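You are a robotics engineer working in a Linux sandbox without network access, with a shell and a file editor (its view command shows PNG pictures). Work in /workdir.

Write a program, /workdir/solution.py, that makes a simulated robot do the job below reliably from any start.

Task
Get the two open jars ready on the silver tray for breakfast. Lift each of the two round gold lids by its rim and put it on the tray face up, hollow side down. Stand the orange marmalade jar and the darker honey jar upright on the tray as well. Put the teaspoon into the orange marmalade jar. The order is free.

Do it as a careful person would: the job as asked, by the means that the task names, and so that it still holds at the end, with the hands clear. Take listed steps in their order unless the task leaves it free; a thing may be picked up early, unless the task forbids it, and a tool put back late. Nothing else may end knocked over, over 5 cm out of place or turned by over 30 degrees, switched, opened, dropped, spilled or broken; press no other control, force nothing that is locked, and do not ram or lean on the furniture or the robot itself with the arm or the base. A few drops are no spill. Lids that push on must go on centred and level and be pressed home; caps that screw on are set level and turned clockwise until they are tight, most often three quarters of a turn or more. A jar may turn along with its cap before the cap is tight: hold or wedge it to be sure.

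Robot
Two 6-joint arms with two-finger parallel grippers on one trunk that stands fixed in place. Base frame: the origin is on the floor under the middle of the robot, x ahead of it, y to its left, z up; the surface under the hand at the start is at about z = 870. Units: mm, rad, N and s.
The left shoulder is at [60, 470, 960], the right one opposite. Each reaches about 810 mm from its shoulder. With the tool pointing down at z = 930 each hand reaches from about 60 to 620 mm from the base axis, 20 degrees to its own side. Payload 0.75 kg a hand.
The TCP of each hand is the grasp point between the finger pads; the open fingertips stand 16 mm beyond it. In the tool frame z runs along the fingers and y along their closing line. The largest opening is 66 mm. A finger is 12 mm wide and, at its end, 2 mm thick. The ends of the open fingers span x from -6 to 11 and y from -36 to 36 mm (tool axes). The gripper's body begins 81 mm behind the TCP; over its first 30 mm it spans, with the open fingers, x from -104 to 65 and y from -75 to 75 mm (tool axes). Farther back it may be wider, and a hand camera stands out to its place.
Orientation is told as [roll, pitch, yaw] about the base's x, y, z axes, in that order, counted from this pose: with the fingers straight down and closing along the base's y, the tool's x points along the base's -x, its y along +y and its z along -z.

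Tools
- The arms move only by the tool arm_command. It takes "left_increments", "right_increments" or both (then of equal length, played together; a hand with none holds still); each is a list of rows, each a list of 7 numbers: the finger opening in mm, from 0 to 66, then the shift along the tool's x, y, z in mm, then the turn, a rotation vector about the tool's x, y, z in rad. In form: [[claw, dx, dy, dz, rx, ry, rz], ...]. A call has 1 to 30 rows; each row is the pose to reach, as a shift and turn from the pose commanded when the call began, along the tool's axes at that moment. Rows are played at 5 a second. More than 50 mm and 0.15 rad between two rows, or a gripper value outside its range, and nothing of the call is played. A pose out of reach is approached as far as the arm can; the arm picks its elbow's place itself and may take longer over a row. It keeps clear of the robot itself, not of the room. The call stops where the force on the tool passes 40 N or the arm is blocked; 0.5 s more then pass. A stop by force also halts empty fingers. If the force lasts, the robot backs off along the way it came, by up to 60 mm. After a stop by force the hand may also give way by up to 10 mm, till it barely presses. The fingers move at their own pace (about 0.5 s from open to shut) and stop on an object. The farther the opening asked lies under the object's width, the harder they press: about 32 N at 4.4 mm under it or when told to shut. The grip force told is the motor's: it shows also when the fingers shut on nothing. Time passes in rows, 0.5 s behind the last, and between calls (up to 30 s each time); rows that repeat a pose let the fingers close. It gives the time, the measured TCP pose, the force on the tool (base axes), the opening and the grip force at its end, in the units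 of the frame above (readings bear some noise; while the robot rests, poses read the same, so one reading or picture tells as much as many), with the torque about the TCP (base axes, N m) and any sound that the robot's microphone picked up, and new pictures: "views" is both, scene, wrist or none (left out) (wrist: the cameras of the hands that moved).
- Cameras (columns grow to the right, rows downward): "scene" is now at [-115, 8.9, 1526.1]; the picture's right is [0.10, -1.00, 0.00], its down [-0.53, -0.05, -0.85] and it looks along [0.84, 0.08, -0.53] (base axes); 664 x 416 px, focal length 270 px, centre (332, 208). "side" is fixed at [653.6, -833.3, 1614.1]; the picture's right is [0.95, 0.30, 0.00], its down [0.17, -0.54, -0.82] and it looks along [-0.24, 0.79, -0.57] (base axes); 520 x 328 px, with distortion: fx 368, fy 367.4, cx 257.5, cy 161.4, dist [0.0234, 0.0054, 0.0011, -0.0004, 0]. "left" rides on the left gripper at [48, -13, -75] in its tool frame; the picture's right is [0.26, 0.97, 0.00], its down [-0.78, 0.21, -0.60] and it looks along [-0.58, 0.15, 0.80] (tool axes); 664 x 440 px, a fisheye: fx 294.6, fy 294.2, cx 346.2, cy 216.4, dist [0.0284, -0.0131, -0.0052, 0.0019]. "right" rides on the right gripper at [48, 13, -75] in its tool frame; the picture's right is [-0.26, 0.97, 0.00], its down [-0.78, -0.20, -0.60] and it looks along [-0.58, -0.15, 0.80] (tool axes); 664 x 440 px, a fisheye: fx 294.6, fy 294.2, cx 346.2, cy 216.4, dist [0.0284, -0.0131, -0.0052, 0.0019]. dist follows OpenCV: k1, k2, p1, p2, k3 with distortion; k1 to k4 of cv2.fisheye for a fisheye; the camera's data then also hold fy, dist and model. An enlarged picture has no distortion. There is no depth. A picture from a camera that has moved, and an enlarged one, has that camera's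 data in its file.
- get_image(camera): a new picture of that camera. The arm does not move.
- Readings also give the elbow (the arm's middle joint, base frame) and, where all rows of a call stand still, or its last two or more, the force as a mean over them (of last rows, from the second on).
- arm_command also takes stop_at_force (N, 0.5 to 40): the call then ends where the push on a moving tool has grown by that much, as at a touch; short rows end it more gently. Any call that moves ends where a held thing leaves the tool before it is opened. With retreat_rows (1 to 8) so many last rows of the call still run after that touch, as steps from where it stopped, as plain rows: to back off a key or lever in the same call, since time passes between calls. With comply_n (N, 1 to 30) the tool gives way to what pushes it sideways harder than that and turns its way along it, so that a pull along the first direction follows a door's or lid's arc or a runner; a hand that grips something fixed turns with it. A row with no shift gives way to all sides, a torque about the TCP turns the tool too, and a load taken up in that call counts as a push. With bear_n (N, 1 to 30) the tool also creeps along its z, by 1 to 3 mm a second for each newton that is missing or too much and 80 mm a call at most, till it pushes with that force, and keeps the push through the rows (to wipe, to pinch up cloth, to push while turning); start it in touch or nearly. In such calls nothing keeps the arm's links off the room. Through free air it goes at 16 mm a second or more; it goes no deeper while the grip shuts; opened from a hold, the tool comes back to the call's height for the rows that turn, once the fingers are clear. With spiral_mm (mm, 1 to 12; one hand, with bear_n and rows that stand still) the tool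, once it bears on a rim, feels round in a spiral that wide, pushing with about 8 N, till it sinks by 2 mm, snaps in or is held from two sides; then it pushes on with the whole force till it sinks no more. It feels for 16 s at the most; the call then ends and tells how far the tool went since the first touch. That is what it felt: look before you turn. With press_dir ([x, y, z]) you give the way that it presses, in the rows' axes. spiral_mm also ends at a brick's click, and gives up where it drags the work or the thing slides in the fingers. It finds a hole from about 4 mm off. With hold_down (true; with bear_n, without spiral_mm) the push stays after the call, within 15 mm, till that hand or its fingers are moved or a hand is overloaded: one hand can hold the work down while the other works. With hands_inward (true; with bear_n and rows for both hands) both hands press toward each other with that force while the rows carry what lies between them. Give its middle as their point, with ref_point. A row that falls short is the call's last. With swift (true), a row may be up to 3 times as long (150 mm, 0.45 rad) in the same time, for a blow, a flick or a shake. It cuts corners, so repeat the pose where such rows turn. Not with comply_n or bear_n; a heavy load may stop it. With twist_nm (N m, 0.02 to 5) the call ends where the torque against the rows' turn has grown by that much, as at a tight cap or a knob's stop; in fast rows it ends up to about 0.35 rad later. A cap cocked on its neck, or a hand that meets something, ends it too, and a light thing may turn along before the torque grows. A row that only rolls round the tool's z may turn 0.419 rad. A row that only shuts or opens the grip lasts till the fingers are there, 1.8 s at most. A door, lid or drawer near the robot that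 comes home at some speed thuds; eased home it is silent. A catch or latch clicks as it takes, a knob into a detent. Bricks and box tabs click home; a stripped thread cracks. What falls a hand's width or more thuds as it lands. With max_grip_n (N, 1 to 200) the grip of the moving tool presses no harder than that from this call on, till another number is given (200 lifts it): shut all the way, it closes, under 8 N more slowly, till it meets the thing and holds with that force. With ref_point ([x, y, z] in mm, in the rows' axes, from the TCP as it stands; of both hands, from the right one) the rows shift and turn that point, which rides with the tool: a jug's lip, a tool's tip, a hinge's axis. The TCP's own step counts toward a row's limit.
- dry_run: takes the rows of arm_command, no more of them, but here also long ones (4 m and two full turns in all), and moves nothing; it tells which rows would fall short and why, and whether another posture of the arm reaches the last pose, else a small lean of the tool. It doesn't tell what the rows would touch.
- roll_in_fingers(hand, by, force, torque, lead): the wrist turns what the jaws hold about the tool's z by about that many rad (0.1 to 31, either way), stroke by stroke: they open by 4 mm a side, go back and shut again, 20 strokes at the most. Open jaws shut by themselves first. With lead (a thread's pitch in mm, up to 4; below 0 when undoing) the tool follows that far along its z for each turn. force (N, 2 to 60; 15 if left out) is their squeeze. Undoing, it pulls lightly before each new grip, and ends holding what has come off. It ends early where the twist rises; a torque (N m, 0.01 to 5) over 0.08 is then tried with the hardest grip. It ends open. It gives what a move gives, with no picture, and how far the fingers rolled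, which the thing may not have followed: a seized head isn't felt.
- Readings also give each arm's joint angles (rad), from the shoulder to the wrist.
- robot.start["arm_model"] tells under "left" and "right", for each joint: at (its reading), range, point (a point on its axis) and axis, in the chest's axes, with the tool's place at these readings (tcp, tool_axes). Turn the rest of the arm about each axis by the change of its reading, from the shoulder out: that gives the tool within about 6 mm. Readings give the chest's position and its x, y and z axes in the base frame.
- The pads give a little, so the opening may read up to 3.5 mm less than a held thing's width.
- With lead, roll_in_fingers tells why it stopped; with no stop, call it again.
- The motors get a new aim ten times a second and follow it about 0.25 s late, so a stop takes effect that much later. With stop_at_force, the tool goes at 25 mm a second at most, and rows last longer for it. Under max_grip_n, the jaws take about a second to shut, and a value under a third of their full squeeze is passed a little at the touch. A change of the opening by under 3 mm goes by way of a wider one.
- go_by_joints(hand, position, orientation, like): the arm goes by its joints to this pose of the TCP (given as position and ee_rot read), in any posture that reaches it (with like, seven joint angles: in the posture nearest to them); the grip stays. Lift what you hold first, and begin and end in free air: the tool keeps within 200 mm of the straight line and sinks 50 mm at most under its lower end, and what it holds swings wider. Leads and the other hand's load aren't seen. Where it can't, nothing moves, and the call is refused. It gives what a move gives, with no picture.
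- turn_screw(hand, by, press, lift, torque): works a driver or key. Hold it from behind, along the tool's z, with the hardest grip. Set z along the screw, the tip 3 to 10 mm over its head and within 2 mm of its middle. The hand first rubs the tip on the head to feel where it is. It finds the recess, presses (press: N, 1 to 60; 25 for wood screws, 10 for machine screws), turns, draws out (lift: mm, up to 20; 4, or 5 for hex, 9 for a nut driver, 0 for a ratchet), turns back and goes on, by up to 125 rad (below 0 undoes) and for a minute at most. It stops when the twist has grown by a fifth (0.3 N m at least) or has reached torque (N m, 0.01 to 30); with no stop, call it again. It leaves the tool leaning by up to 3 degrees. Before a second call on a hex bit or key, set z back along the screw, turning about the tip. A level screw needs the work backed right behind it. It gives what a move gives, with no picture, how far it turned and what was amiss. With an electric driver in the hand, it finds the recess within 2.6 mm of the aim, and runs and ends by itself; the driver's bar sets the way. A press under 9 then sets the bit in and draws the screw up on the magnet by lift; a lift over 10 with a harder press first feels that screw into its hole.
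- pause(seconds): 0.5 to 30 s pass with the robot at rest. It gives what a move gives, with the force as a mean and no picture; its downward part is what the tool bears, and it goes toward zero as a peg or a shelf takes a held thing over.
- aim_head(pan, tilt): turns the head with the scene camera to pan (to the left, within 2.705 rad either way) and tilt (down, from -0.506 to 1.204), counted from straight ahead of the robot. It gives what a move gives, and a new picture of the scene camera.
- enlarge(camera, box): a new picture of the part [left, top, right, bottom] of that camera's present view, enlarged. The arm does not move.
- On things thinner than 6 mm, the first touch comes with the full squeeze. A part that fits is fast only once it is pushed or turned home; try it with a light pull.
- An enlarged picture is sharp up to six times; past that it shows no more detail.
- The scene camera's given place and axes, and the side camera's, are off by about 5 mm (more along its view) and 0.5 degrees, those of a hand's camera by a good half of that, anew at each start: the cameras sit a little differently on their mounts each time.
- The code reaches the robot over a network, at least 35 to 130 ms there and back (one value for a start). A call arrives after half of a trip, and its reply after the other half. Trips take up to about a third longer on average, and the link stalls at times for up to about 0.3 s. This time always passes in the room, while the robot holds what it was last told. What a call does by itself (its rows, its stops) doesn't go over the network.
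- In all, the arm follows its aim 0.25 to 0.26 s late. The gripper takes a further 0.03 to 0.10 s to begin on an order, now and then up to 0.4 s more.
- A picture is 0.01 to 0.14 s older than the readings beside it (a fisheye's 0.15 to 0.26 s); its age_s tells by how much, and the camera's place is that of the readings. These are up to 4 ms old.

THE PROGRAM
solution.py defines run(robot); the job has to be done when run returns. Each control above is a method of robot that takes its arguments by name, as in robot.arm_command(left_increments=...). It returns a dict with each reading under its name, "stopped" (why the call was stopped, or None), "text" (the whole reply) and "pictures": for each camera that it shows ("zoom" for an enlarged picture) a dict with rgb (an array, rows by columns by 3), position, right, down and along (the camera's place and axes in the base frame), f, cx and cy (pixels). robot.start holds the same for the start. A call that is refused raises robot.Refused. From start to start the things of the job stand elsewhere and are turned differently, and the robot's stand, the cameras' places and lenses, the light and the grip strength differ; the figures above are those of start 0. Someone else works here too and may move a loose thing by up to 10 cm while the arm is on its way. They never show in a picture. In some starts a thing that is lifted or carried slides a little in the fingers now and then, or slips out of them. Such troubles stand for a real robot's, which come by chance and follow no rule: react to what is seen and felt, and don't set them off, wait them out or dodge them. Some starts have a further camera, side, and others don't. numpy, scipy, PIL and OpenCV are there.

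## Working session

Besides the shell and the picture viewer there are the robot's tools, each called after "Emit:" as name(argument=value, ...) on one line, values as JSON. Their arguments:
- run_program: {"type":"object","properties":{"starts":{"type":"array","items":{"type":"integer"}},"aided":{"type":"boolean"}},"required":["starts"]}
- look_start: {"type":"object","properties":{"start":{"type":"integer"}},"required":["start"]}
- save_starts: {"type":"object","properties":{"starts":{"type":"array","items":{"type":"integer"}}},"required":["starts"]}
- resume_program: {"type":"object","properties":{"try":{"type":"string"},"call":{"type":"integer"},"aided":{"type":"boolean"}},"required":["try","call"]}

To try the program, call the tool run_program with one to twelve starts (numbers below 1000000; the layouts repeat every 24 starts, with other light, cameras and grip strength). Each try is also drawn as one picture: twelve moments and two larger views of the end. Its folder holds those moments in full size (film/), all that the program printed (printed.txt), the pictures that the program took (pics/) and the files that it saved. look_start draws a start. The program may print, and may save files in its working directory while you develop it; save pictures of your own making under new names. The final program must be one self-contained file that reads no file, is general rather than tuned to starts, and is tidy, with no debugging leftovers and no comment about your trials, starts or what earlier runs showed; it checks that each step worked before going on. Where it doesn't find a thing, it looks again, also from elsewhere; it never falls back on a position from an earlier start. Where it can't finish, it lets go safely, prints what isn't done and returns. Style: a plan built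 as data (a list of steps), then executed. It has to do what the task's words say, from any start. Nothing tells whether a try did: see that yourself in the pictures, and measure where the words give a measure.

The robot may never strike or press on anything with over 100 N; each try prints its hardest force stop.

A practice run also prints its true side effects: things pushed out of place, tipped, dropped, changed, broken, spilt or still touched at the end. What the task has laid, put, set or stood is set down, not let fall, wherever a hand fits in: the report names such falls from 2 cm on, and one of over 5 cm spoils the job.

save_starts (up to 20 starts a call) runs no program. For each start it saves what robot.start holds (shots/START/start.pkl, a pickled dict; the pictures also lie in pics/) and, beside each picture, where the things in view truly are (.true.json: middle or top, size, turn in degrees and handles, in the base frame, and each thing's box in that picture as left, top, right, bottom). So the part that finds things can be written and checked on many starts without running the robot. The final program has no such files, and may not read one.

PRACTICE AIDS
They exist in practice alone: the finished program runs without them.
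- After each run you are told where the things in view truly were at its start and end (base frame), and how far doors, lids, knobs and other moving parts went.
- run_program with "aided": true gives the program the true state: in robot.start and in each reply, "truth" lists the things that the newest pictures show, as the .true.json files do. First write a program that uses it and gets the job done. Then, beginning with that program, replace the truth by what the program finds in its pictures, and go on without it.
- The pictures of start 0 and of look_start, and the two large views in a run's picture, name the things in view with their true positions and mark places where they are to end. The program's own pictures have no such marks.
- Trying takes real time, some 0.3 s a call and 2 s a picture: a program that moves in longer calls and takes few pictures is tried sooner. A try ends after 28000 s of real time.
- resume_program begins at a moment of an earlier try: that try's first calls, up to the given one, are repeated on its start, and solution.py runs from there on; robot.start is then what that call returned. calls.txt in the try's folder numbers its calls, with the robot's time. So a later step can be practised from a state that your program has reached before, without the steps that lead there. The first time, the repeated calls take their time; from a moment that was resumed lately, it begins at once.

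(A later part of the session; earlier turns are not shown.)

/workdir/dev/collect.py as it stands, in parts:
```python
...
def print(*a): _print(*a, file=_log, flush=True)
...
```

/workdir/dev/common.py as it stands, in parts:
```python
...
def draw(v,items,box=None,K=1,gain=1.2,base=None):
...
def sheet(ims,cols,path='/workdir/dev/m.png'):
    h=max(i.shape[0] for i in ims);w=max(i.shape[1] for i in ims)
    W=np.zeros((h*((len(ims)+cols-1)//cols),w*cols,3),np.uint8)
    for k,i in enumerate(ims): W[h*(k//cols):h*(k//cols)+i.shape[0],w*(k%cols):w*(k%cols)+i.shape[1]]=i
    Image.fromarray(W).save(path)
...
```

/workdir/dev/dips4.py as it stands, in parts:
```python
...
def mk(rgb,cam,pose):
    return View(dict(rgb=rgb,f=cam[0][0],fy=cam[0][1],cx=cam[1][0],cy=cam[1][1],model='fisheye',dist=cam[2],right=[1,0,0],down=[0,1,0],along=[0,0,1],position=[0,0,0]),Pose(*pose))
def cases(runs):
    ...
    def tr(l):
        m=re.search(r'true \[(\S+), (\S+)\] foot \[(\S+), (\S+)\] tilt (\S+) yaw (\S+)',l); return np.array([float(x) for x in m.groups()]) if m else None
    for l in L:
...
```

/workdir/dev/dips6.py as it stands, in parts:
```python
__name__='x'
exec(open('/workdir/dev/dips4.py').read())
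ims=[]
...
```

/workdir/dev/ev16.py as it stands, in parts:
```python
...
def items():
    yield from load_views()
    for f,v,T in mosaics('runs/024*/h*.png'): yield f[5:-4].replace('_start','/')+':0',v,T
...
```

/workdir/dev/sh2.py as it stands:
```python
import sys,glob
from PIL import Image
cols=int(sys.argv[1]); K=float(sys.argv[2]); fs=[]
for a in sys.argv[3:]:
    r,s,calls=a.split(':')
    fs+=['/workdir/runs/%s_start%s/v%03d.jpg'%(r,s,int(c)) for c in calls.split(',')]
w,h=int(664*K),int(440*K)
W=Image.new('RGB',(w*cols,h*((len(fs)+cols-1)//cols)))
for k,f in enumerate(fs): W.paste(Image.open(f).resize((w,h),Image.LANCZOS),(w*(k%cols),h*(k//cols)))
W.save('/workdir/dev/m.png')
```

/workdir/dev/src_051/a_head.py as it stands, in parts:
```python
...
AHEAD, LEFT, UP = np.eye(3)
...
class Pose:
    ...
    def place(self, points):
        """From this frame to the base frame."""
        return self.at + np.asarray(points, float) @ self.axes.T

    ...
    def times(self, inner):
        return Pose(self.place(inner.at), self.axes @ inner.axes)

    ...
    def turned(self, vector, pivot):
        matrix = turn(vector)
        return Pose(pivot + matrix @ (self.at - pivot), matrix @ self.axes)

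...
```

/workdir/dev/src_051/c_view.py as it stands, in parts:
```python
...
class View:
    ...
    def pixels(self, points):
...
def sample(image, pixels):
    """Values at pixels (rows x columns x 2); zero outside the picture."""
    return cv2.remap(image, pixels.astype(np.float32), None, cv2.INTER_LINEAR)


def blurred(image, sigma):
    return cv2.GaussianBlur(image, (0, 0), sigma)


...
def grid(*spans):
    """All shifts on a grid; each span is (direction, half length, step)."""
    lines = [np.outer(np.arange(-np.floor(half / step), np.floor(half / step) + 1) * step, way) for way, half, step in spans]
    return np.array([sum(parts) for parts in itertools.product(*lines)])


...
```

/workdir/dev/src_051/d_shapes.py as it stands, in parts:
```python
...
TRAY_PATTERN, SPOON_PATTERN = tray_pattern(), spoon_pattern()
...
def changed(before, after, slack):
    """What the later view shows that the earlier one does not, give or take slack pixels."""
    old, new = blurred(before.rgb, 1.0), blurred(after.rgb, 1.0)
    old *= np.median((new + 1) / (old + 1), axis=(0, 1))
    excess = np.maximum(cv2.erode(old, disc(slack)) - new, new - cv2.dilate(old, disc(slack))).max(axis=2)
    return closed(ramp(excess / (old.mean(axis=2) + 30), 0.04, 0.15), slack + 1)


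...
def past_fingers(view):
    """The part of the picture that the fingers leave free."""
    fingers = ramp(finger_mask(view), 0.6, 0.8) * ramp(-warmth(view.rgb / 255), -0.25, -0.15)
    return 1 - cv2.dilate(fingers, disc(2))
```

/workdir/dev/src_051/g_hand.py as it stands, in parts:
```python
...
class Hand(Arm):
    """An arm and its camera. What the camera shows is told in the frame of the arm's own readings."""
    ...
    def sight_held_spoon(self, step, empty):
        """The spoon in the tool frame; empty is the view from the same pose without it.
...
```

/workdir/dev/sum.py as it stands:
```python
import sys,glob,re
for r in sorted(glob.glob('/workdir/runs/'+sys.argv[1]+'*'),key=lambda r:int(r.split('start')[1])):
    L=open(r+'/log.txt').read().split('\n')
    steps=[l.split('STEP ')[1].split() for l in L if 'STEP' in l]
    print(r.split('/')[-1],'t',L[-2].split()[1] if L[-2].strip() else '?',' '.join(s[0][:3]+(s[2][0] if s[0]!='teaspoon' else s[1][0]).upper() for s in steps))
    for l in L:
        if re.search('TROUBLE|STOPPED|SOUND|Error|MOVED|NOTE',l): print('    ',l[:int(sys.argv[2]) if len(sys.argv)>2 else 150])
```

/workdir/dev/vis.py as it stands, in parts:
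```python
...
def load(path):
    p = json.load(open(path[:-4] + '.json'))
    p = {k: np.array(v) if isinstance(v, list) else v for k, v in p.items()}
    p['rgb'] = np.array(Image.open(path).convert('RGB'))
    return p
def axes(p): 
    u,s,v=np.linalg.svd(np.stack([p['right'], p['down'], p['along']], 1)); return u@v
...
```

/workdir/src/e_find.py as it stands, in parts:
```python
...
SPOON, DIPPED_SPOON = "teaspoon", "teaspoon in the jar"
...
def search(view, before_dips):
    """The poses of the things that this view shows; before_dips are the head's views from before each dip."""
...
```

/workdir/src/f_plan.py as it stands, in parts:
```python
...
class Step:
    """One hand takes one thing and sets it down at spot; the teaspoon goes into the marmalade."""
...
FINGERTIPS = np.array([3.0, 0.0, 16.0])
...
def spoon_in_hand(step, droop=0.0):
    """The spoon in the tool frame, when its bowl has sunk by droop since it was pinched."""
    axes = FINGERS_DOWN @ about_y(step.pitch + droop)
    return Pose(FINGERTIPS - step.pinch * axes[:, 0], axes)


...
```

```bash
cd /workdir; python dev/sum.py 052 170; python dev/dips3.py 052; sed -n '/STEP teaspoon/,$p' runs/052_start119/log.txt | cut -c1-230; grep -h ' pair' runs/052*/log.txt | cut -c10-60
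```

```text
052_start95 t 335 firR secL honR marL teaL
     149   296 MOVED teaspoon [338.0, 113.0, 877.0] -> [339.0, 111.0, 877.0] yaw -152.0 -> -151.0 tilt 6
052_start99 t 388 firR secR honR marL marR teaR
052_start101 t 316 honR secL firR marL teaR
052_start111 t 360 secL firL marL honR honL teaL
052_start114 t 318 marL secR firL honR teaL
052_start115 t 424 secL firR honR marL teaL teaL teaL
     144   268 MOVED teaspoon [344.0, 84.0, 877.0] -> [312.0, 37.0, 877.0] yaw -86.0 -> -90.0 tilt 3
     148   274 TROUBLE the left hand does not see the teaspoon where it was
     181   333 TROUBLE the teaspoon is not in the left hand
052_start116 t 358 firL secR honR marL teaL teaL
     154   275 TROUBLE the teaspoon is not in the left hand
     178   319 STOPPED stopped in row 5 (left hand): the force on the tool passed its limit at 43 N (the readings are from after the stop); the commanded pose is now the measu
052_start117 t 357 secR honR firL marL teaL teaL
     142   264 MOVED teaspoon [405.0, 68.0, 877.0] -> [345.0, 67.0, 877.0] yaw 115.0 -> 115.0 tilt 18
     146   270 TROUBLE the left hand does not see the teaspoon where it was
052_start118 t 338 firL secR honR marL teaL
052_start119 t 415 firR honR secL marL teaL teaL
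     171   325 TROUBLE the marmalade jar is not under the teaspoon
     198   377 MOVED teaspoon [340.0, 110.0, 877.0] -> [340.0, 109.0, 877.0] yaw -151.0 -> -151.0 tilt 5
     206   394 MOVED orange marmalade jar [554.0, -58.0, 925.0] -> [555.0, -69.0, 925.0] yaw 57.0 -> 59.0 tilt 0
052_start120 t 317 secR firL marL honR teaL
052_start121 t 308 firR marL secL honR teaL
12 apparent tilt mean [-0.5 -1.4] sd [ 2.4  2.3] spoon tilt 74.41666666666667 2.5967394084804805
radial  0 mean 6.8 sd 7.7 max 27.3 const twist left pitch roll spoontilt [ 8.1 -0.2 -0.9  1.   0.1  2.1] resid 2.9
radial  1 mean 0.9 sd 9.6 max 30.1 const twist left pitch roll spoontilt [ 2.8 -1.4  1.1  0.1  2.1  0. ] resid 8.0
radial  2 mean -0.9 sd 9.6 max 32.1 const twist left pitch roll spoontilt [ 0.3 -1.5  1.7  0.   2.  -0.3] resid 7.8
radial  3 mean 10.6 sd 7.9 max 18.0 const twist left pitch roll spoontilt [10.9 -0.1  1.6 -0.9  1.5 -1. ] resid 5.1
lateral 0 mean 1.3 sd 3.5 max 7.1 const twist left pitch roll spoontilt [ 6.6  1.9 -5.1  0.3  0.4  0.2] resid 1.4
lateral 1 mean 1.8 sd 3.3 max 8.5 const twist left pitch roll spoontilt [ 5.5  1.2 -4.4  0.5 -0.3  0.3] resid 1.5
lateral 2 mean 1.4 sd 1.9 max 6.2 const twist left pitch roll spoontilt [ 1.1  0.2  0.3  0.4 -0.2  0.2] resid 1.1
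lateral 3 mean 1.2 sd 9.8 max 15.9 const twist left pitch roll spoontilt [-4.2  7.5  6.5  0.4 -1.  -0.1] resid 3.5
132   248 STEP teaspoon left 0 0.0 0.0 -51
135   262  sight marmalade jar sup 0.74 vis 1.00 cov 0.88 at [568.5 -48.3 882.3] moved [ 7.7  7.1 12.3] tilt [-0.1 -4.8] mount 1.00 true [554.0, -58.0] foot [874.0, 977.0] tilt 0 yaw 57.0
137   265  sight marmalade jar sup 0.68 vis 1.00 cov 0.86 at [565.7 -48.8 881.3] moved [-2.9 -0.4 -1. ] tilt [-0.1 -5.5] mount 1.00 true [554.0, -58.0] foot [874.0, 977.0] tilt 0 yaw 57.0
143   276  spoon 0.63 [334.  107.5 880. ] moved [ -6. -10.  10.] yaw -156.0 true [338.0, 113.0] foot [870.0, 884.0] tilt 0 yaw -152.0
145   278  spoon 0.73 [331.  105.5 870. ] moved [ -3.  -2. -10.] yaw -155.2 true [338.0, 113.0] foot [870.0, 884.0] tilt 0 yaw -152.0
151   286   touch [  0.3  -4.3  -9.1 -11.1 -12.3 -12.5]
153   288   spoon gripped err [1.6 0.3 2.3] deg [ 0.1 -0.9 -0.1] w 8.5 F [-3.6  0.5  0. ] q [-0.83, 0.46, 1.5, -0.0, 1.17, 1.88]
154   290   look spoon lifted true [339.0, 112.0] foot [899.0, 914.0] tilt 3 yaw -151.0
157   298   pair 0.90 tilt 77 [ 8.8  0.  14.3] true [583.0, -64.0] foot [1011.0, 1152.0] tilt 74 yaw 174.0
158   301   dip err [ 0.2 -0.2 -0.3] deg [ 0.   0.  -0.2] w 8.5 F [27.1 -1.   2.5] q [-0.78, 0.6, 1.03, 0.0, 0.18, 2.97]
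158   301   look dip true [562.0, -37.0] foot [981.0, 1121.0] tilt 74 yaw 174.0
159   301   below 0.21 area 726
166   318   touch [ 0.1 -5.6 -8.4 -8.5 -8.5]
171   325   look spoon left true [340.0, 110.0] foot [870.0, 884.0] tilt 0 yaw -151.0
171   325 TROUBLE the marmalade jar is not under the teaspoon
177   336 scene cup [858. -52.] mar [561. -55.][7. 3.] tea [341. 114.][1. 4.] tra [ 586. -124.][0. 1.] sec [479. -77.][6. 2.] hon [ 617. -156.][10.  2.] fir [ 507. -154.][8. 1.] 0.92 /0.58/1.0 0.84 /0.75/1.0 0.52 /0.69/1.0 0.97 /1
177   336 STEP teaspoon left 0 0.0 0.0 -51
180   351  sight marmalade jar sup 0.69 vis 1.00 cov 0.88 at [568.5 -48.6 881.5] moved [ 7.7  6.8 11.5] tilt [-0.  -4.8] mount 1.00 true [554.0, -58.0] foot [874.0, 977.0] tilt 0 yaw 57.0
182   353  sight marmalade jar sup 0.65 vis 1.00 cov 0.88 at [565.3 -48.6 881.2] moved [-3.2 -0.  -0.3] tilt [ 0.  -5.4] mount 1.00 true [554.0, -58.0] foot [874.0, 977.0] tilt 0 yaw 57.0
188   364  spoon 0.62 [334. 105. 880.] moved [-7. -9. 10.] yaw -157.0 true [340.0, 110.0] foot [870.0, 884.0] tilt 0 yaw -151.0
190   366  spoon 0.71 [336. 105. 872.] moved [ 2.  0. -8.] yaw -155.3 true [340.0, 110.0] foot [870.0, 884.0] tilt 0 yaw -151.0
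196   374   touch [ -0.8  -4.8  -8.2 -12.4 -14.3 -14.4]
198   377 MOVED teaspoon [340.0, 110.0, 877.0] -> [340.0, 109.0, 877.0] yaw -151.0 -> -151.0 tilt 5
198   377   spoon gripped err [ 0.5 -0.2  0.1] deg [-0.1 -0.4 -0.1] w 8.0 F [ 0.  -1.1  0.6] q [-0.82, 0.48, 1.47, 0.0, 1.18, 1.89]
199   379   look spoon lifted true [340.0, 109.0] foot [899.0, 915.0] tilt 5 yaw -151.0
202   387   pair 0.82 tilt 77 [ 5.9  0.  15.1] true [582.0, -63.0] foot [1009.0, 1150.0] tilt 75 yaw 175.0
203   389   dip err [ 0.   1.4 -1.6] deg [0.  0.2 0.2] w 8.0 F [26.3  1.3  2.3] q [-0.77, 0.6, 1.03, -0.0, 0.19, 2.97]
203   389   look dip true [561.0, -35.0] foot [979.0, 1120.0] tilt 75 yaw 174.0
204   389   below 0.37 area 796
205   391   dip err [0.1 0.5 1.5] deg [0.  0.1 0.3] w 8.0 F [ 2.  -0.5  5.9] q [-0.78, 0.61, 1.11, -0.01, 0.09, 2.97]
205   391   look dip true [552.0, -37.0] foot [951.0, 1089.0] tilt 69 yaw 167.0
206   394 MOVED orange marmalade jar [554.0, -58.0, 925.0] -> [555.0, -69.0, 925.0] yaw 57.0 -> 59.0 tilt 0
206   394   dip err [-0.3 -0.1  4. ] deg [ 0.  -0.2  0.2] w 8.0 F [ 2.5 -0.6  5.5] q [-0.79, 0.68, 1.23, -0.0, -0.09, 2.97]
206   394   look dip true [544.0, -33.0] foot [897.0, 1023.0] tilt 57 yaw 157.0
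210   401   look spoon left true [574.0, -20.0] foot [870.0, 893.0] tilt 18 yaw 179.0
216   415 scene cup [859. -56.] mar [561. -67.][6. 2.] tea [585. -18.][11.  2.] tra [ 586. -124.][0. 1.] sec [479. -77.][6. 2.] hon [ 617. -156.][10.  2.] fir [ 507. -154.][8. 1.] 0.92 /0.49/1.0 0.91 /0.77/1.0 0.51 /0.70/0.9 0.97 
   pair 0.77 tilt 72 [ 6.   0.  16.1] true [515.0, 
   pair 1.13 tilt 75 [ 0.   1.  16.2] true [628.0, 
   pair 1.20 tilt 71 [ 6.   0.  16.1] true [616.0, 
   pair 1.31 tilt 73 [ 3.  0. 16.] true [658.0, 149
   pair 1.09 tilt 74 [ 3. -0. 16.] true [606.0, 146
   pair 0.69 tilt 72 [ 6.  -1.  16.1] true [666.0, 
   pair 1.16 tilt 73 [ 3.  0. 16.] true [630.0, 96.
   pair 0.90 tilt 77 [ 8.8  0.  14.3] true [583.0, 
   pair 0.82 tilt 77 [ 5.9  0.  15.1] true [582.0, 
   pair 1.02 tilt 80 [ 0.1  1.  16.5] true [648.0, 
   pair 0.92 tilt 78 [ 6.   0.  15.7] true [576.0, 
   pair 0.93 tilt 73 [ 6.  1. 16.] true [576.0, -58
   pair 1.13 tilt 75 [ 6.  -0.  15.8] true [634.0, 
```

```bash
cd /workdir && awk '($1>=133 && $1<=141) || ($1>=155 && $1<=160)' runs/052_start119/joints.txt | cut -c1-130; python dev/sh2.py 3 0.62 052:119:135,137,157,159,202,204
```

```text
134 l n39 q  -783   812   586    -4   412  2971 | lag     2    10     7    -4    10     0 | z 1127.1 F [-8.3  1.4  1.5]
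136 l n 5 q  -787   745   887    -4   178  2971 | lag     1    56     0    -4     2     0 | z 1073.7 F [30.3 -1.7  1.6]
138 l n 8 q  -782   813   554     7   441  2972 | lag     0     7    20     7   -10     1 | z 1136.2 F [-28.9  -0.   -8.9]
139 l n 4 q  -782   823   532     2   460  2972 | lag    -1    17    -2     2     9     0 | z 1135.7 F [-16.4  -0.8  -3. ]
141 l n23 q  -796   374   996     1  1770  1823 | lag     3    42    -4     1    -2     3 | z 1077.1 F [22.8  0.7  7.7]
155 l n12 q  -942   362  1011    -6  1766  1770 | lag     0    -1    21    -6   -10     2 | z 1078.2 F [-18.5  -0.  -10.2]
156 l n22 q  -783   821   537     3   459  2970 | lag    -2    15     3     3    15    -2 | z 1135.4 F [-28.9  -0.4  -6.7]
158 l n 8 q  -776   604  1032     3   180  2971 | lag    -2    52     0     3     8     2 | z 1104.9 F [27.1 -1.   2.5]
160 l n 8 q  -785   811   558    -1   444  2972 | lag     2     5    24    -1    -7     0 | z 1135.5 F [-30.9   1.6  -7.9]
```

View /workdir/dev/m.png

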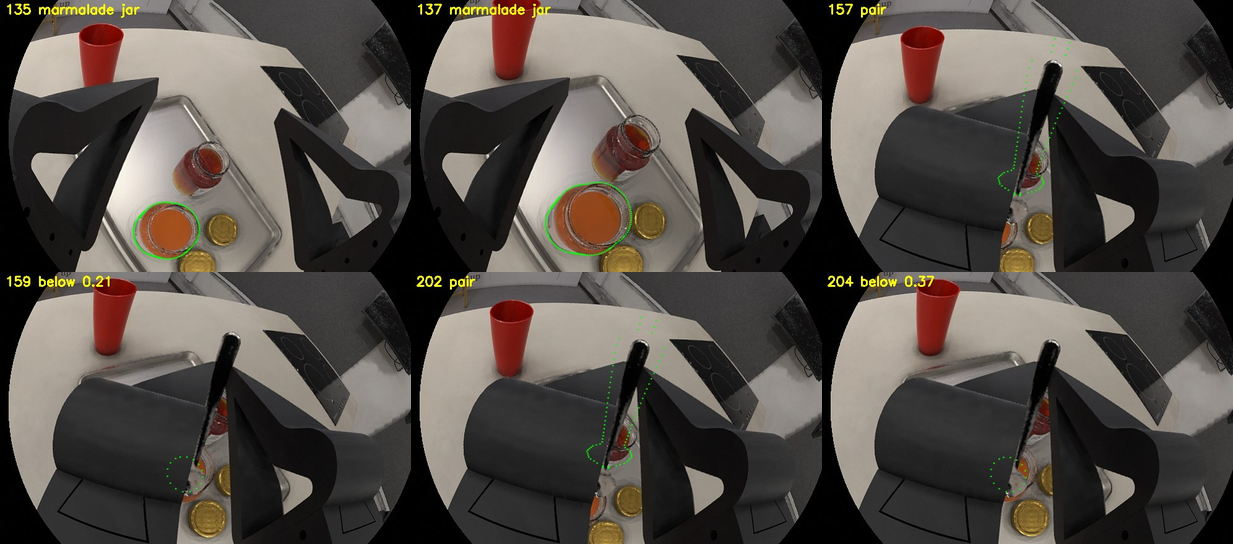

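```bash
cd /workdir && cat > dev/pairv.py <<'E'
__name__='x'
exec(open('/workdir/dev/dips4.py').read())
def pair(a):
    r,s,c=a.split(':'); P=pickle.load(open('/workdir/runs/%s_start%s/p%03d.pkl'%(r,s,int(c)),'rb'))
    return mk(P['a'],P['cam'],P['pa']),mk(P['b'],P['cam'],P['pb']),P
ims=[]
for t in args:
    a,b,P=pair(t); box=(230,80,220,330)
    m=(2*changed(a,b,3)-1)*past_fingers(a)
    ims+=[draw(a,[],(box[0],box[1],box[2]*1,box[3]*1),1.35)[:445,:297] if 0 else cv2.resize(draw(a,[],box),None,fx=1.35,fy=1.35),cv2.resize(draw(b,[],box),None,fx=1.35,fy=1.35),cv2.resize(draw(b,[],box,base=(m+1)/2),None,fx=1.35,fy=1.35),cv2.resize(draw(b,[],box,base=np.clip(np.abs(a.rgb-b.rgb).mean(2)/60,0,1.25)),None,fx=1.35,fy=1.35)]
sheet(ims,4)
E
python dev/pairv.py 052:119:157 052:119:202
```

```text
(no output)
```

View /workdir/dev/m.png

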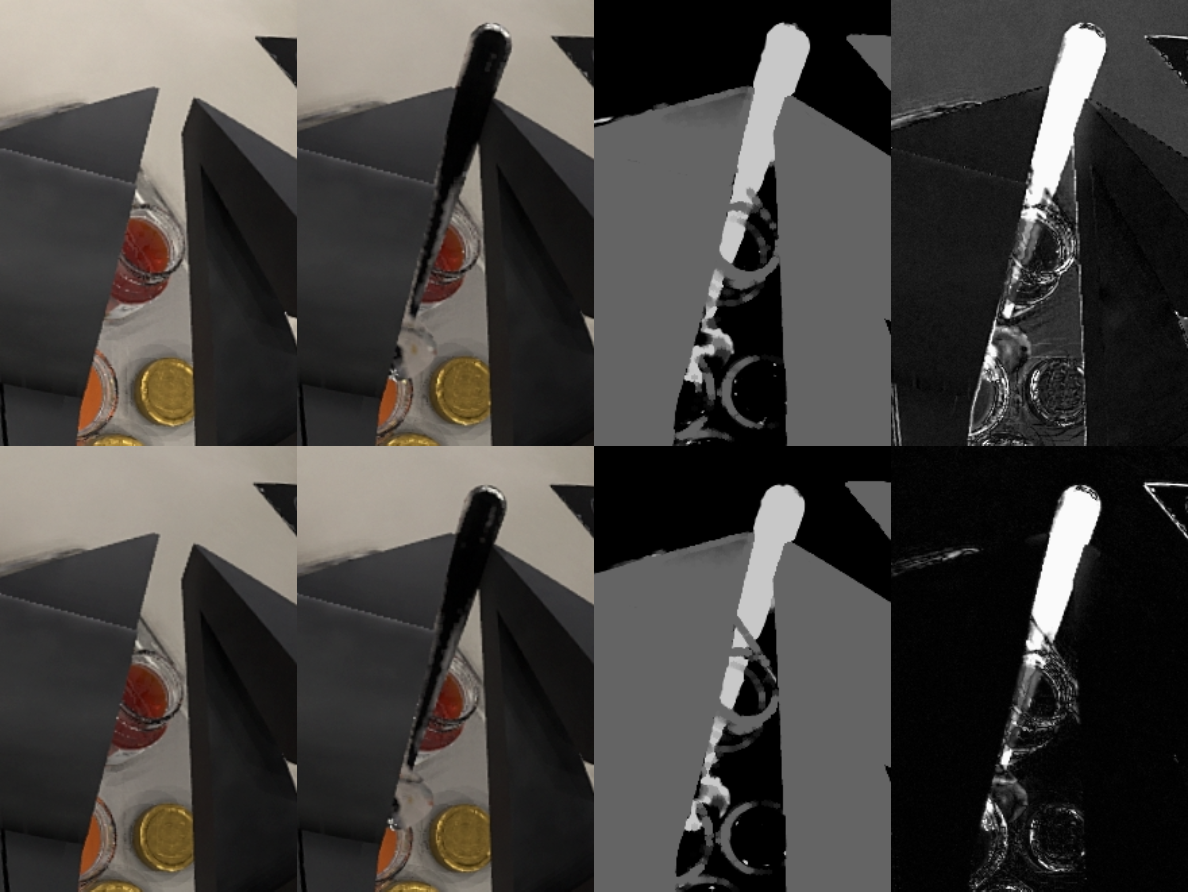

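```bash
cd /workdir && grep -l "p\[0-9\]\|p%03d\|/p\*" dev/*.py; ls runs/*/p[0-9]*.pkl | wc -l; ls runs/*/p[0-9]*.pkl | cut -c6-8 | uniq -c | tr '\n' ' '; ls -t dev/ev*.py | head -12 | tr '\n' ' '
```

```text
dev/dips4.py
dev/dips6.py
dev/ev10.py
dev/ev24.py
dev/ev9.py
dev/log.py
dev/pairv.py
dev/solution_021.py
dev/solution_024.py
dev/solution_048.py
110
      1 020       5 021       6 024      10 033       1 037      12 038      12 039       1 040       1 041       1 043       1 044      10 045       4 047      10 048      11 050      11 051      13 052 dev/ev46.py dev/ev45.py dev/ev44.py dev/ev43.py dev/ev42.py dev/ev39.py dev/ev41.py dev/ev40.py dev/ev38.py dev/ev37.py dev/ev36.py dev/ev35.py 
```

```bash
cd /workdir && cat > dev/ev47.py <<'E'
__name__='x'
exec(open('/workdir/dev/dips4.py').read())
def pairs():
    for f in sorted(glob.glob('/workdir/runs/0[3-9]*/p[0-9]*.pkl')):
        r=os.path.dirname(f); n=int(f[-7:-4]); P=pickle.load(open(f,'rb')); w=8
        for l in open(r+'/log.txt'):
            if 'STEP teaspoon' in l: t=l.split(); pitch=float(t[5]); pinch=-51 if t[8]=='None' else float(t[8])
            if 'spoon gripped' in l: w=float(re.search(r' w (\S+)',l)[1])
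            if ' pair' in l and int(l.split()[0])==n: break
        m=re.search(r'foot \[(\S+), (\S+)\] tilt (\S+)',l)
        if 'pa' not in P or 'tool' not in P: continue
        tool=Pose(*P['tool']); tp=90+np.degrees(np.arcsin(tool.axes[2,2]))
        yield dict(tag=r.split('/')[-1].replace('_start',':')+':%d'%n,a=mk(P['a'],P['cam'],P['pa']),b=mk(P['b'],P['cam'],P['pb']),tool=tool,step=Step(SPOON,P['hand'],np.radians(pitch),pinch=pinch),w=w,true=float(m[3])-tp-pitch if m else np.nan)
class H: pass
def LOG(*a): H.last=a
def droop_of(c,held): return np.degrees(np.arcsin(held.axes[2,0])-c['step'].pitch)
def old(c):
    h=H(); h.width=c['w']; h.pose=c['tool']; h.look=lambda:c['b']; h.hand='x'
    try: held=Hand.sight_held_spoon(h,c['step'],c['a'])
    except Trouble: return None,0
    return held,H.last[-1]
if not args:
    for c in pairs():
        held,s=old(c)
        if held is None: print(c['tag'],'none',end=' | '); continue
        d=droop_of(c,held); print(c['tag'],'%.0f/%.0f %.1f%s'%(d,c['true'],s,' !!' if abs(d-c['true'])>7 else ''),end=' | ',flush=True)
E
time python dev/ev47.py
```

```text
033:12:180 -1/-2 1.4 | 033:16:348 4/4 1.2 | 033:17:156 4/3 1.3 | 033:18:212 -1/0 1.2 | 033:19:162 0/-2 1.3 | 033:2:187 4/7 0.9 | 033:20:150 2/1 1.1 | 033:21:181 3/3 1.2 | 033:22:207 1/0 0.7 | 033:23:175 3/-5 0.7 !! | 037:23:29 1/-5 0.7 | 038:48:165 4/4 1.2 | 038:49:157 6/4 1.2 | 038:50:194 6/7 0.9 | 038:51:194 6/5 1.1 | 038:52:157 -0/-3 1.2 | 038:53:153 7/3 1.1 | 038:54:178 5/3 0.9 | 038:55:159 -0/-2 1.2 | 038:56:182 2/1 1.1 | 038:57:146 5/4 1.3 | 038:58:149 2/2 1.3 | 038:59:149 1/0 0.7 | 039:60:153 0/-2 1.3 | 039:61:184 2/1 0.7 | 039:62:185 5/5 1.1 | 039:63:183 3/2 1.2 | 039:64:192 4/4 1.1 | 039:65:153 3/2 1.2 | 039:66:190 -0/-0 0.8 | 039:67:242 0/-2 1.2 | 039:68:150 2/1 1.2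 | 039:69:356 4/3 1.3 | 039:70:166 1/-2 1.1 | 039:71:181 2/-2 1.1 | 040:69:59 -2/39 1.1 !! | 041:69:26 2/-1 1.2 | 043:67:44 0/-2 1.3 | 044:66:31 -3/-1 0.7 | 045:72:181 6/4 1.1 | 045:73:170 -3/1 0.6 | 045:74:187 4/7 0.8 | 045:75:187 4/7 1.1 | 045:78:178 2/0 1.1 | 045:79:155 -1/-1 1.1 | 045:80:198 2/1 1.3 | 045:81:151 1/1 1.2 | 045:82:170 6/6 1.0 | 045:83:157 1/0 1.2 | 047:73:171 10/9 0.8 | 047:76:151 15/13 0.7 | 047:77:180 3/1 1.3 | 047:82:147 6/5 1.0 | 048:76:187 3/-1 1.2 | 048:84:169 0/-3 1.3 | 048:85:224 1/0 1.3 | 048:86:168 2/1 1.2 | 048:87:191 0/-1 1.2 | 048:88:209 10/10 1.3 | 048:90:207 -1/-1 1.1 | 048:91:196 0/-2 1.2 | 048:92:161 4/3 1.2 | 048:93:167 1/0 1.2 | 050:100:178 -2/-3 1.0 | 050:101:156 -2/-3 0.7 | 050:102:183 -0/1 1.2 | 050:103:160 -1/-1 1.2 | 050:104:193 3/4 1.2 | 050:105:177 2/6 1.2 | 050:94:163 1/-3 1.1 | 050:95:154 -0/-2 1.0 | 050:96:168 1/5 0.7 | 050:97:161 2/3 0.7 | 050:99:210 6/4 1.1 | 051:100:187 0/nan 0.9 | 051:105:150 1/nan 1.2 | 051:106:146 1/nan 1.1 | 051:107:149 1/nan 1.1 | 051:108:166 -2/nan 1.4 | 051:109:180 -0/nan 1.1 | 051:110:157 2/nan 1.1 | 051:112:187 12/nan 1.0 | 051:113:151 2/nan 1.3 | 051:96:163 1/nan 0.7 | 051:98:202 4/nan 1.1 | 052:101:155 -2/-3 0.8 | 052:111:181 3/1 1.1 | 052:114:161 -2/-2 1.2 | 052:115:214 -0/-1 1.3 | 052:116:184 1/4 1.1 | 052:117:177 -1/-2 0.7 | 052:118:163 0/-3 1.2 | 052:119:157 16/-2 0.9 !! | 052:119:202 17/-1 0.8 !! | 052:120:160 11/13 1.0 | 052:121:150 6/6 0.9 | 052:95:153 0/-1 0.9 | 052:99:188 3/6 1.1 | 
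real	0m19.881s
user	0m18.303s
sys	0m1.348s
```

```bash
cd /workdir && cat > dev/ev48.py <<'E'
import sys; sys.argv=['x','q']
exec(open('/workdir/dev/ev47.py').read())
C=[c for c in pairs() if c['tag'] not in ('040:69:59',) and c['w']>4]
D=np.arange(-6,22,1.5); ANG=np.arange(-0.06,0.07,0.03)
for c in C:
    held,s=old(c); d=droop_of(c,held)
    c['ref']=d if not abs(d-c['true'])>6 else c['true']
    c['ch']=changed(c['a'],c['b'],3); c['free']=past_fingers(c['a'])
pts,wts=SPOON_PATTERN
extra=np.array([(x,y,11) for x in (86,92,98,104) for y in (-6,0,6)],float)
ALL=np.vstack([pts,extra]); n=len(pts)
for c in C:
    px=[]
    for droop in np.radians(D):
        held=spoon_in_hand(c['step'],droop); poses=[c['tool'].times(held.turned(a*UP,FINGERTIPS)) for a in ANG]
        shifts=grid((poses[2].axes[:,0],15,3),(c['tool'].axes[:,1],2,1))
        px.append([c['b'].pixels(p.place(ALL)+shifts[:,None]) for p in poses])
    px=np.array(px,np.float32); sh=px.shape[:-1]; px=px.reshape(-1,len(ALL),2)
    c['V']={k:sample(blurred(m.astype(np.float32),1.0),px).reshape(sh).astype(np.float16) for k,m in dict(ch=c['ch']*c['free'],sq=np.minimum(2*c['ch'],1)*c['free'],fr=c['free']).items()}
    for k in ('a','b','ch','free'): c.pop(k)
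    c['tool']=None; c['step']=None
pickle.dump((C,ALL,wts),open('/workdir/dev/pairsV.pkl','wb'))
E
time python dev/ev48.py; cat > dev/ev49.py <<'E'
import pickle,numpy as np,itertools
C,ALL,wts=pickle.load(open('/workdir/dev/pairsV.pkl','rb')); n=len(wts)
D=np.arange(-6,22,1.5); ANG=np.arange(-0.06,0.07,0.03)
SX=np.repeat(np.arange(-15,16,3),5); SY=np.tile(np.arange(-2,3),11)
def ev(key,bias,wx,pa,pd,ps,verbose=False):
    W=np.r_[wts,np.full(len(ALL)-n,wx*wts.min())].astype(np.float32); M=[]; E=[]; S=[]; AA=[]
    for c in C:
        s=2*(c['V'][key].astype(np.float32)@W)-2*bias*(c['V']['fr'].astype(np.float32)@W)
        s=s-pa*np.abs(ANG)[None,:,None]-ps*np.abs(SX-3)/15-pd*np.abs(np.radians(D)-0.03)[:,None,None]
        cur=s.max(axis=(1,2)); near=np.abs(D-c['ref'])<=4.5; far=np.abs(D-c['ref'])>8
        M.append(cur[near].max()-cur[far].max()); E.append(D[cur.argmax()]-c['true']); S.append(cur.max()); i=np.unravel_index(s.argmax(),s.shape); AA.append((ANG[i[1]],SX[i[2]],SY[i[2]]))
    M=np.array(M); o=np.argsort(M)[:5]
    print(key,bias,wx,pa,pd,ps,'neg',(M<0).sum(),'<.05',(M<.05).sum(),'med %.2f'%np.median(M),'err %.1f sd %.1f'%(np.nanmean(E),np.nanstd(E)),'min %.2f'%min(S),' '.join('%s %.2f'%(C[k]['tag'],M[k]) for k in o))
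    if verbose: print(np.mean(AA,0),np.std(AA,0))
ev('ch',.5,0,0,.4,0,True)
for a in [('ch',.3,0,0,.4,0),('sq',.5,0,0,.4,0),('sq',.3,0,0,.4,0),('ch',.5,1,0,.4,0),('ch',.5,0,2,.4,0),('ch',.3,1,2,.4,0),('ch',.15,1,2,.4,0),('sq',.3,1,2,.4,0),('sq',.3,2,2,.4,0),('sq',.15,2,2,.4,0),('sq',.3,0,2,.4,0),('sq',.15,0,2,.4,0),('ch',.15,0,2,.4,0)]: ev(*a)
E
python dev/ev49.py
```

```text
ch 0.5 0 0 0.4 0 neg 4 <.05 9 med 0.18 err 1.2 sd 3.3 min 0.60 052:119:157 -0.05 037:23:29 -0.04 052:119:202 -0.03 033:23:175 -0.03 051:96:163 0.02
[-0.00618557 -3.80412371  0.11340206] [0.02017671 4.72902679 0.64017215]
ch 0.3 0 0 0.4 0 neg 5 <.05 9 med 0.17 err 1.4 sd 3.2 min 0.59 037:23:29 -0.05 052:119:157 -0.05 033:23:175 -0.04 052:119:202 -0.02 051:96:163 -0.00
sq 0.5 0 0 0.4 0 neg 3 <.05 9 med 0.20 err 0.7 sd 2.8 min 0.63 037:23:29 -0.05 033:23:175 -0.03 052:119:157 -0.02 051:96:163 0.01 033:22:207 0.02
sq 0.3 0 0 0.4 0 neg 3 <.05 7 med 0.19 err 0.9 sd 2.3 min 0.59 037:23:29 -0.05 033:23:175 -0.04 051:96:163 -0.01 052:119:157 0.01 033:22:207 0.01
ch 0.5 1 0 0.4 0 neg 3 <.05 7 med 0.22 err 1.1 sd 2.8 min 0.65 037:23:29 -0.06 033:23:175 -0.03 052:99:188 -0.03 052:119:157 0.01 051:96:163 0.02
ch 0.5 0 2 0.4 0 neg 3 <.05 6 med 0.23 err 0.6 sd 2.1 min 0.55 033:23:175 -0.05 037:23:29 -0.04 051:96:163 -0.01 052:119:202 0.04 052:119:157 0.04
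ch 0.3 1 2 0.4 0 neg 3 <.05 4 med 0.24 err 0.6 sd 2.1 min 0.59 033:23:175 -0.05 037:23:29 -0.03 051:96:163 -0.00 044:66:31 0.05 038:54:178 0.05
ch 0.15 1 2 0.4 0 neg 3 <.05 4 med 0.24 err 0.6 sd 2.2 min 0.55 033:23:175 -0.06 037:23:29 -0.01 051:96:163 -0.01 038:54:178 0.02 044:66:31 0.05
sq 0.3 1 2 0.4 0 neg 3 <.05 3 med 0.25 err 0.3 sd 2.1 min 0.59 033:23:175 -0.06 037:23:29 -0.03 051:96:163 -0.01 038:50:194 0.05 044:66:31 0.05
sq 0.3 2 2 0.4 0 neg 3 <.05 6 med 0.29 err 0.0 sd 2.4 min 0.59 033:23:175 -0.06 037:23:29 -0.03 051:96:163 -0.01 038:50:194 0.00 052:99:188 0.01
sq 0.15 2 2 0.4 0 neg 4 <.05 4 med 0.29 err 0.5 sd 2.6 min 0.55 033:23:175 -0.06 051:96:163 -0.01 037:23:29 -0.01 052:99:188 -0.01 038:54:178 0.05
sq 0.3 0 2 0.4 0 neg 3 <.05 3 med 0.23 err 0.4 sd 2.1 min 0.59 033:23:175 -0.06 037:23:29 -0.03 051:96:163 -0.01 044:66:31 0.05 050:101:156 0.06
sq 0.15 0 2 0.4 0 neg 3 <.05 3 med 0.23 err 0.5 sd 2.2 min 0.55 033:23:175 -0.06 051:96:163 -0.01 037:23:29 -0.01 050:101:156 0.05 044:66:31 0.06
ch 0.15 0 2 0.4 0 neg 3 <.05 4 med 0.22 err 0.8 sd 2.0 min 0.55 033:23:175 -0.06 037:23:29 -0.01 051:96:163 -0.01 044:66:31 0.05 045:73:170 0.05
real	0m37.840s
user	0m34.451s
sys	0m3.562s
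```

```bash
cd /workdir && sed -i 's/np.abs(SX-3)/np.abs(SX+3)/; /^for a in/d; /^ev(/d' dev/ev49.py && cat >> dev/ev49.py <<'E'
for a in [('sq',.3,0,100,.4,0),('sq',.3,1,100,.4,0),('sq',.5,0,100,.4,0),('sq',.5,1,100,.4,0),('sq',.5,0,3,.4,0),('sq',.33,0,3,.4,0),('sq',.33,1,3,.4,0),('sq',.33,0,3,.6,0),('sq',.33,0,3,.4,.1),('sq',.33,0,100,.4,.1),('ch',.2,0,100,.4,0),('ch',.2,0,3,.4,0),('ch',.2,0,3,.6,0)]: ev(*a)
E
python dev/ev49.py; python dev/pairv.py 051:96:163 037:23:29
```

```text
sq 0.3 0 100 0.4 0 neg 3 <.05 3 med 0.24 err 0.3 sd 2.2 min 0.59 033:23:175 -0.06 037:23:29 -0.03 051:96:163 -0.01 044:66:31 0.05 050:101:156 0.06
sq 0.3 1 100 0.4 0 neg 3 <.05 3 med 0.27 err 0.3 sd 2.1 min 0.59 033:23:175 -0.06 037:23:29 -0.03 051:96:163 -0.01 044:66:31 0.05 050:101:156 0.06
sq 0.5 0 100 0.4 0 neg 3 <.05 4 med 0.25 err 0.1 sd 2.1 min 0.57 033:23:175 -0.05 037:23:29 -0.05 051:96:163 -0.01 050:101:156 0.04 044:66:31 0.06
sq 0.5 1 100 0.4 0 neg 3 <.05 4 med 0.25 err 0.1 sd 2.1 min 0.61 033:23:175 -0.05 037:23:29 -0.05 051:96:163 -0.01 050:101:156 0.04 047:73:171 0.06
sq 0.5 0 3 0.4 0 neg 3 <.05 4 med 0.24 err 0.1 sd 2.1 min 0.57 033:23:175 -0.05 037:23:29 -0.05 051:96:163 -0.01 050:101:156 0.04 044:66:31 0.06
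sq 0.33 0 3 0.4 0 neg 3 <.05 3 med 0.24 err 0.3 sd 2.2 min 0.59 033:23:175 -0.05 037:23:29 -0.03 051:96:163 -0.01 044:66:31 0.05 050:101:156 0.06
sq 0.33 1 3 0.4 0 neg 3 <.05 3 med 0.26 err 0.3 sd 2.1 min 0.60 033:23:175 -0.05 037:23:29 -0.03 051:96:163 -0.01 044:66:31 0.05 050:101:156 0.06
sq 0.33 0 3 0.6 0 neg 2 <.05 3 med 0.26 err 0.5 sd 2.1 min 0.57 033:23:175 -0.06 037:23:29 -0.03 051:96:163 0.01 044:66:31 0.05 047:73:171 0.07
sq 0.33 0 3 0.4 0.1 neg 3 <.05 3 med 0.25 err 0.4 sd 2.2 min 0.57 033:23:175 -0.05 037:23:29 -0.03 051:96:163 -0.03 044:66:31 0.05 050:101:156 0.06
sq 0.33 0 100 0.4 0.1 neg 3 <.05 3 med 0.25 err 0.4 sd 2.2 min 0.57 033:23:175 -0.05 037:23:29 -0.03 051:96:163 -0.03 044:66:31 0.05 050:101:156 0.06
ch 0.2 0 100 0.4 0 neg 3 <.05 4 med 0.25 err 0.7 sd 2.1 min 0.56 033:23:175 -0.06 037:23:29 -0.02 051:96:163 -0.00 044:66:31 0.04 050:101:156 0.08
ch 0.2 0 3 0.4 0 neg 3 <.05 4 med 0.22 err 0.7 sd 2.1 min 0.56 033:23:175 -0.06 037:23:29 -0.02 051:96:163 -0.00 044:66:31 0.04 050:101:156 0.08
ch 0.2 0 3 0.6 0 neg 2 <.05 4 med 0.25 err 0.8 sd 2.0 min 0.54 033:23:175 -0.06 037:23:29 -0.02 051:96:163 0.02 044:66:31 0.05 047:73:171 0.06
```

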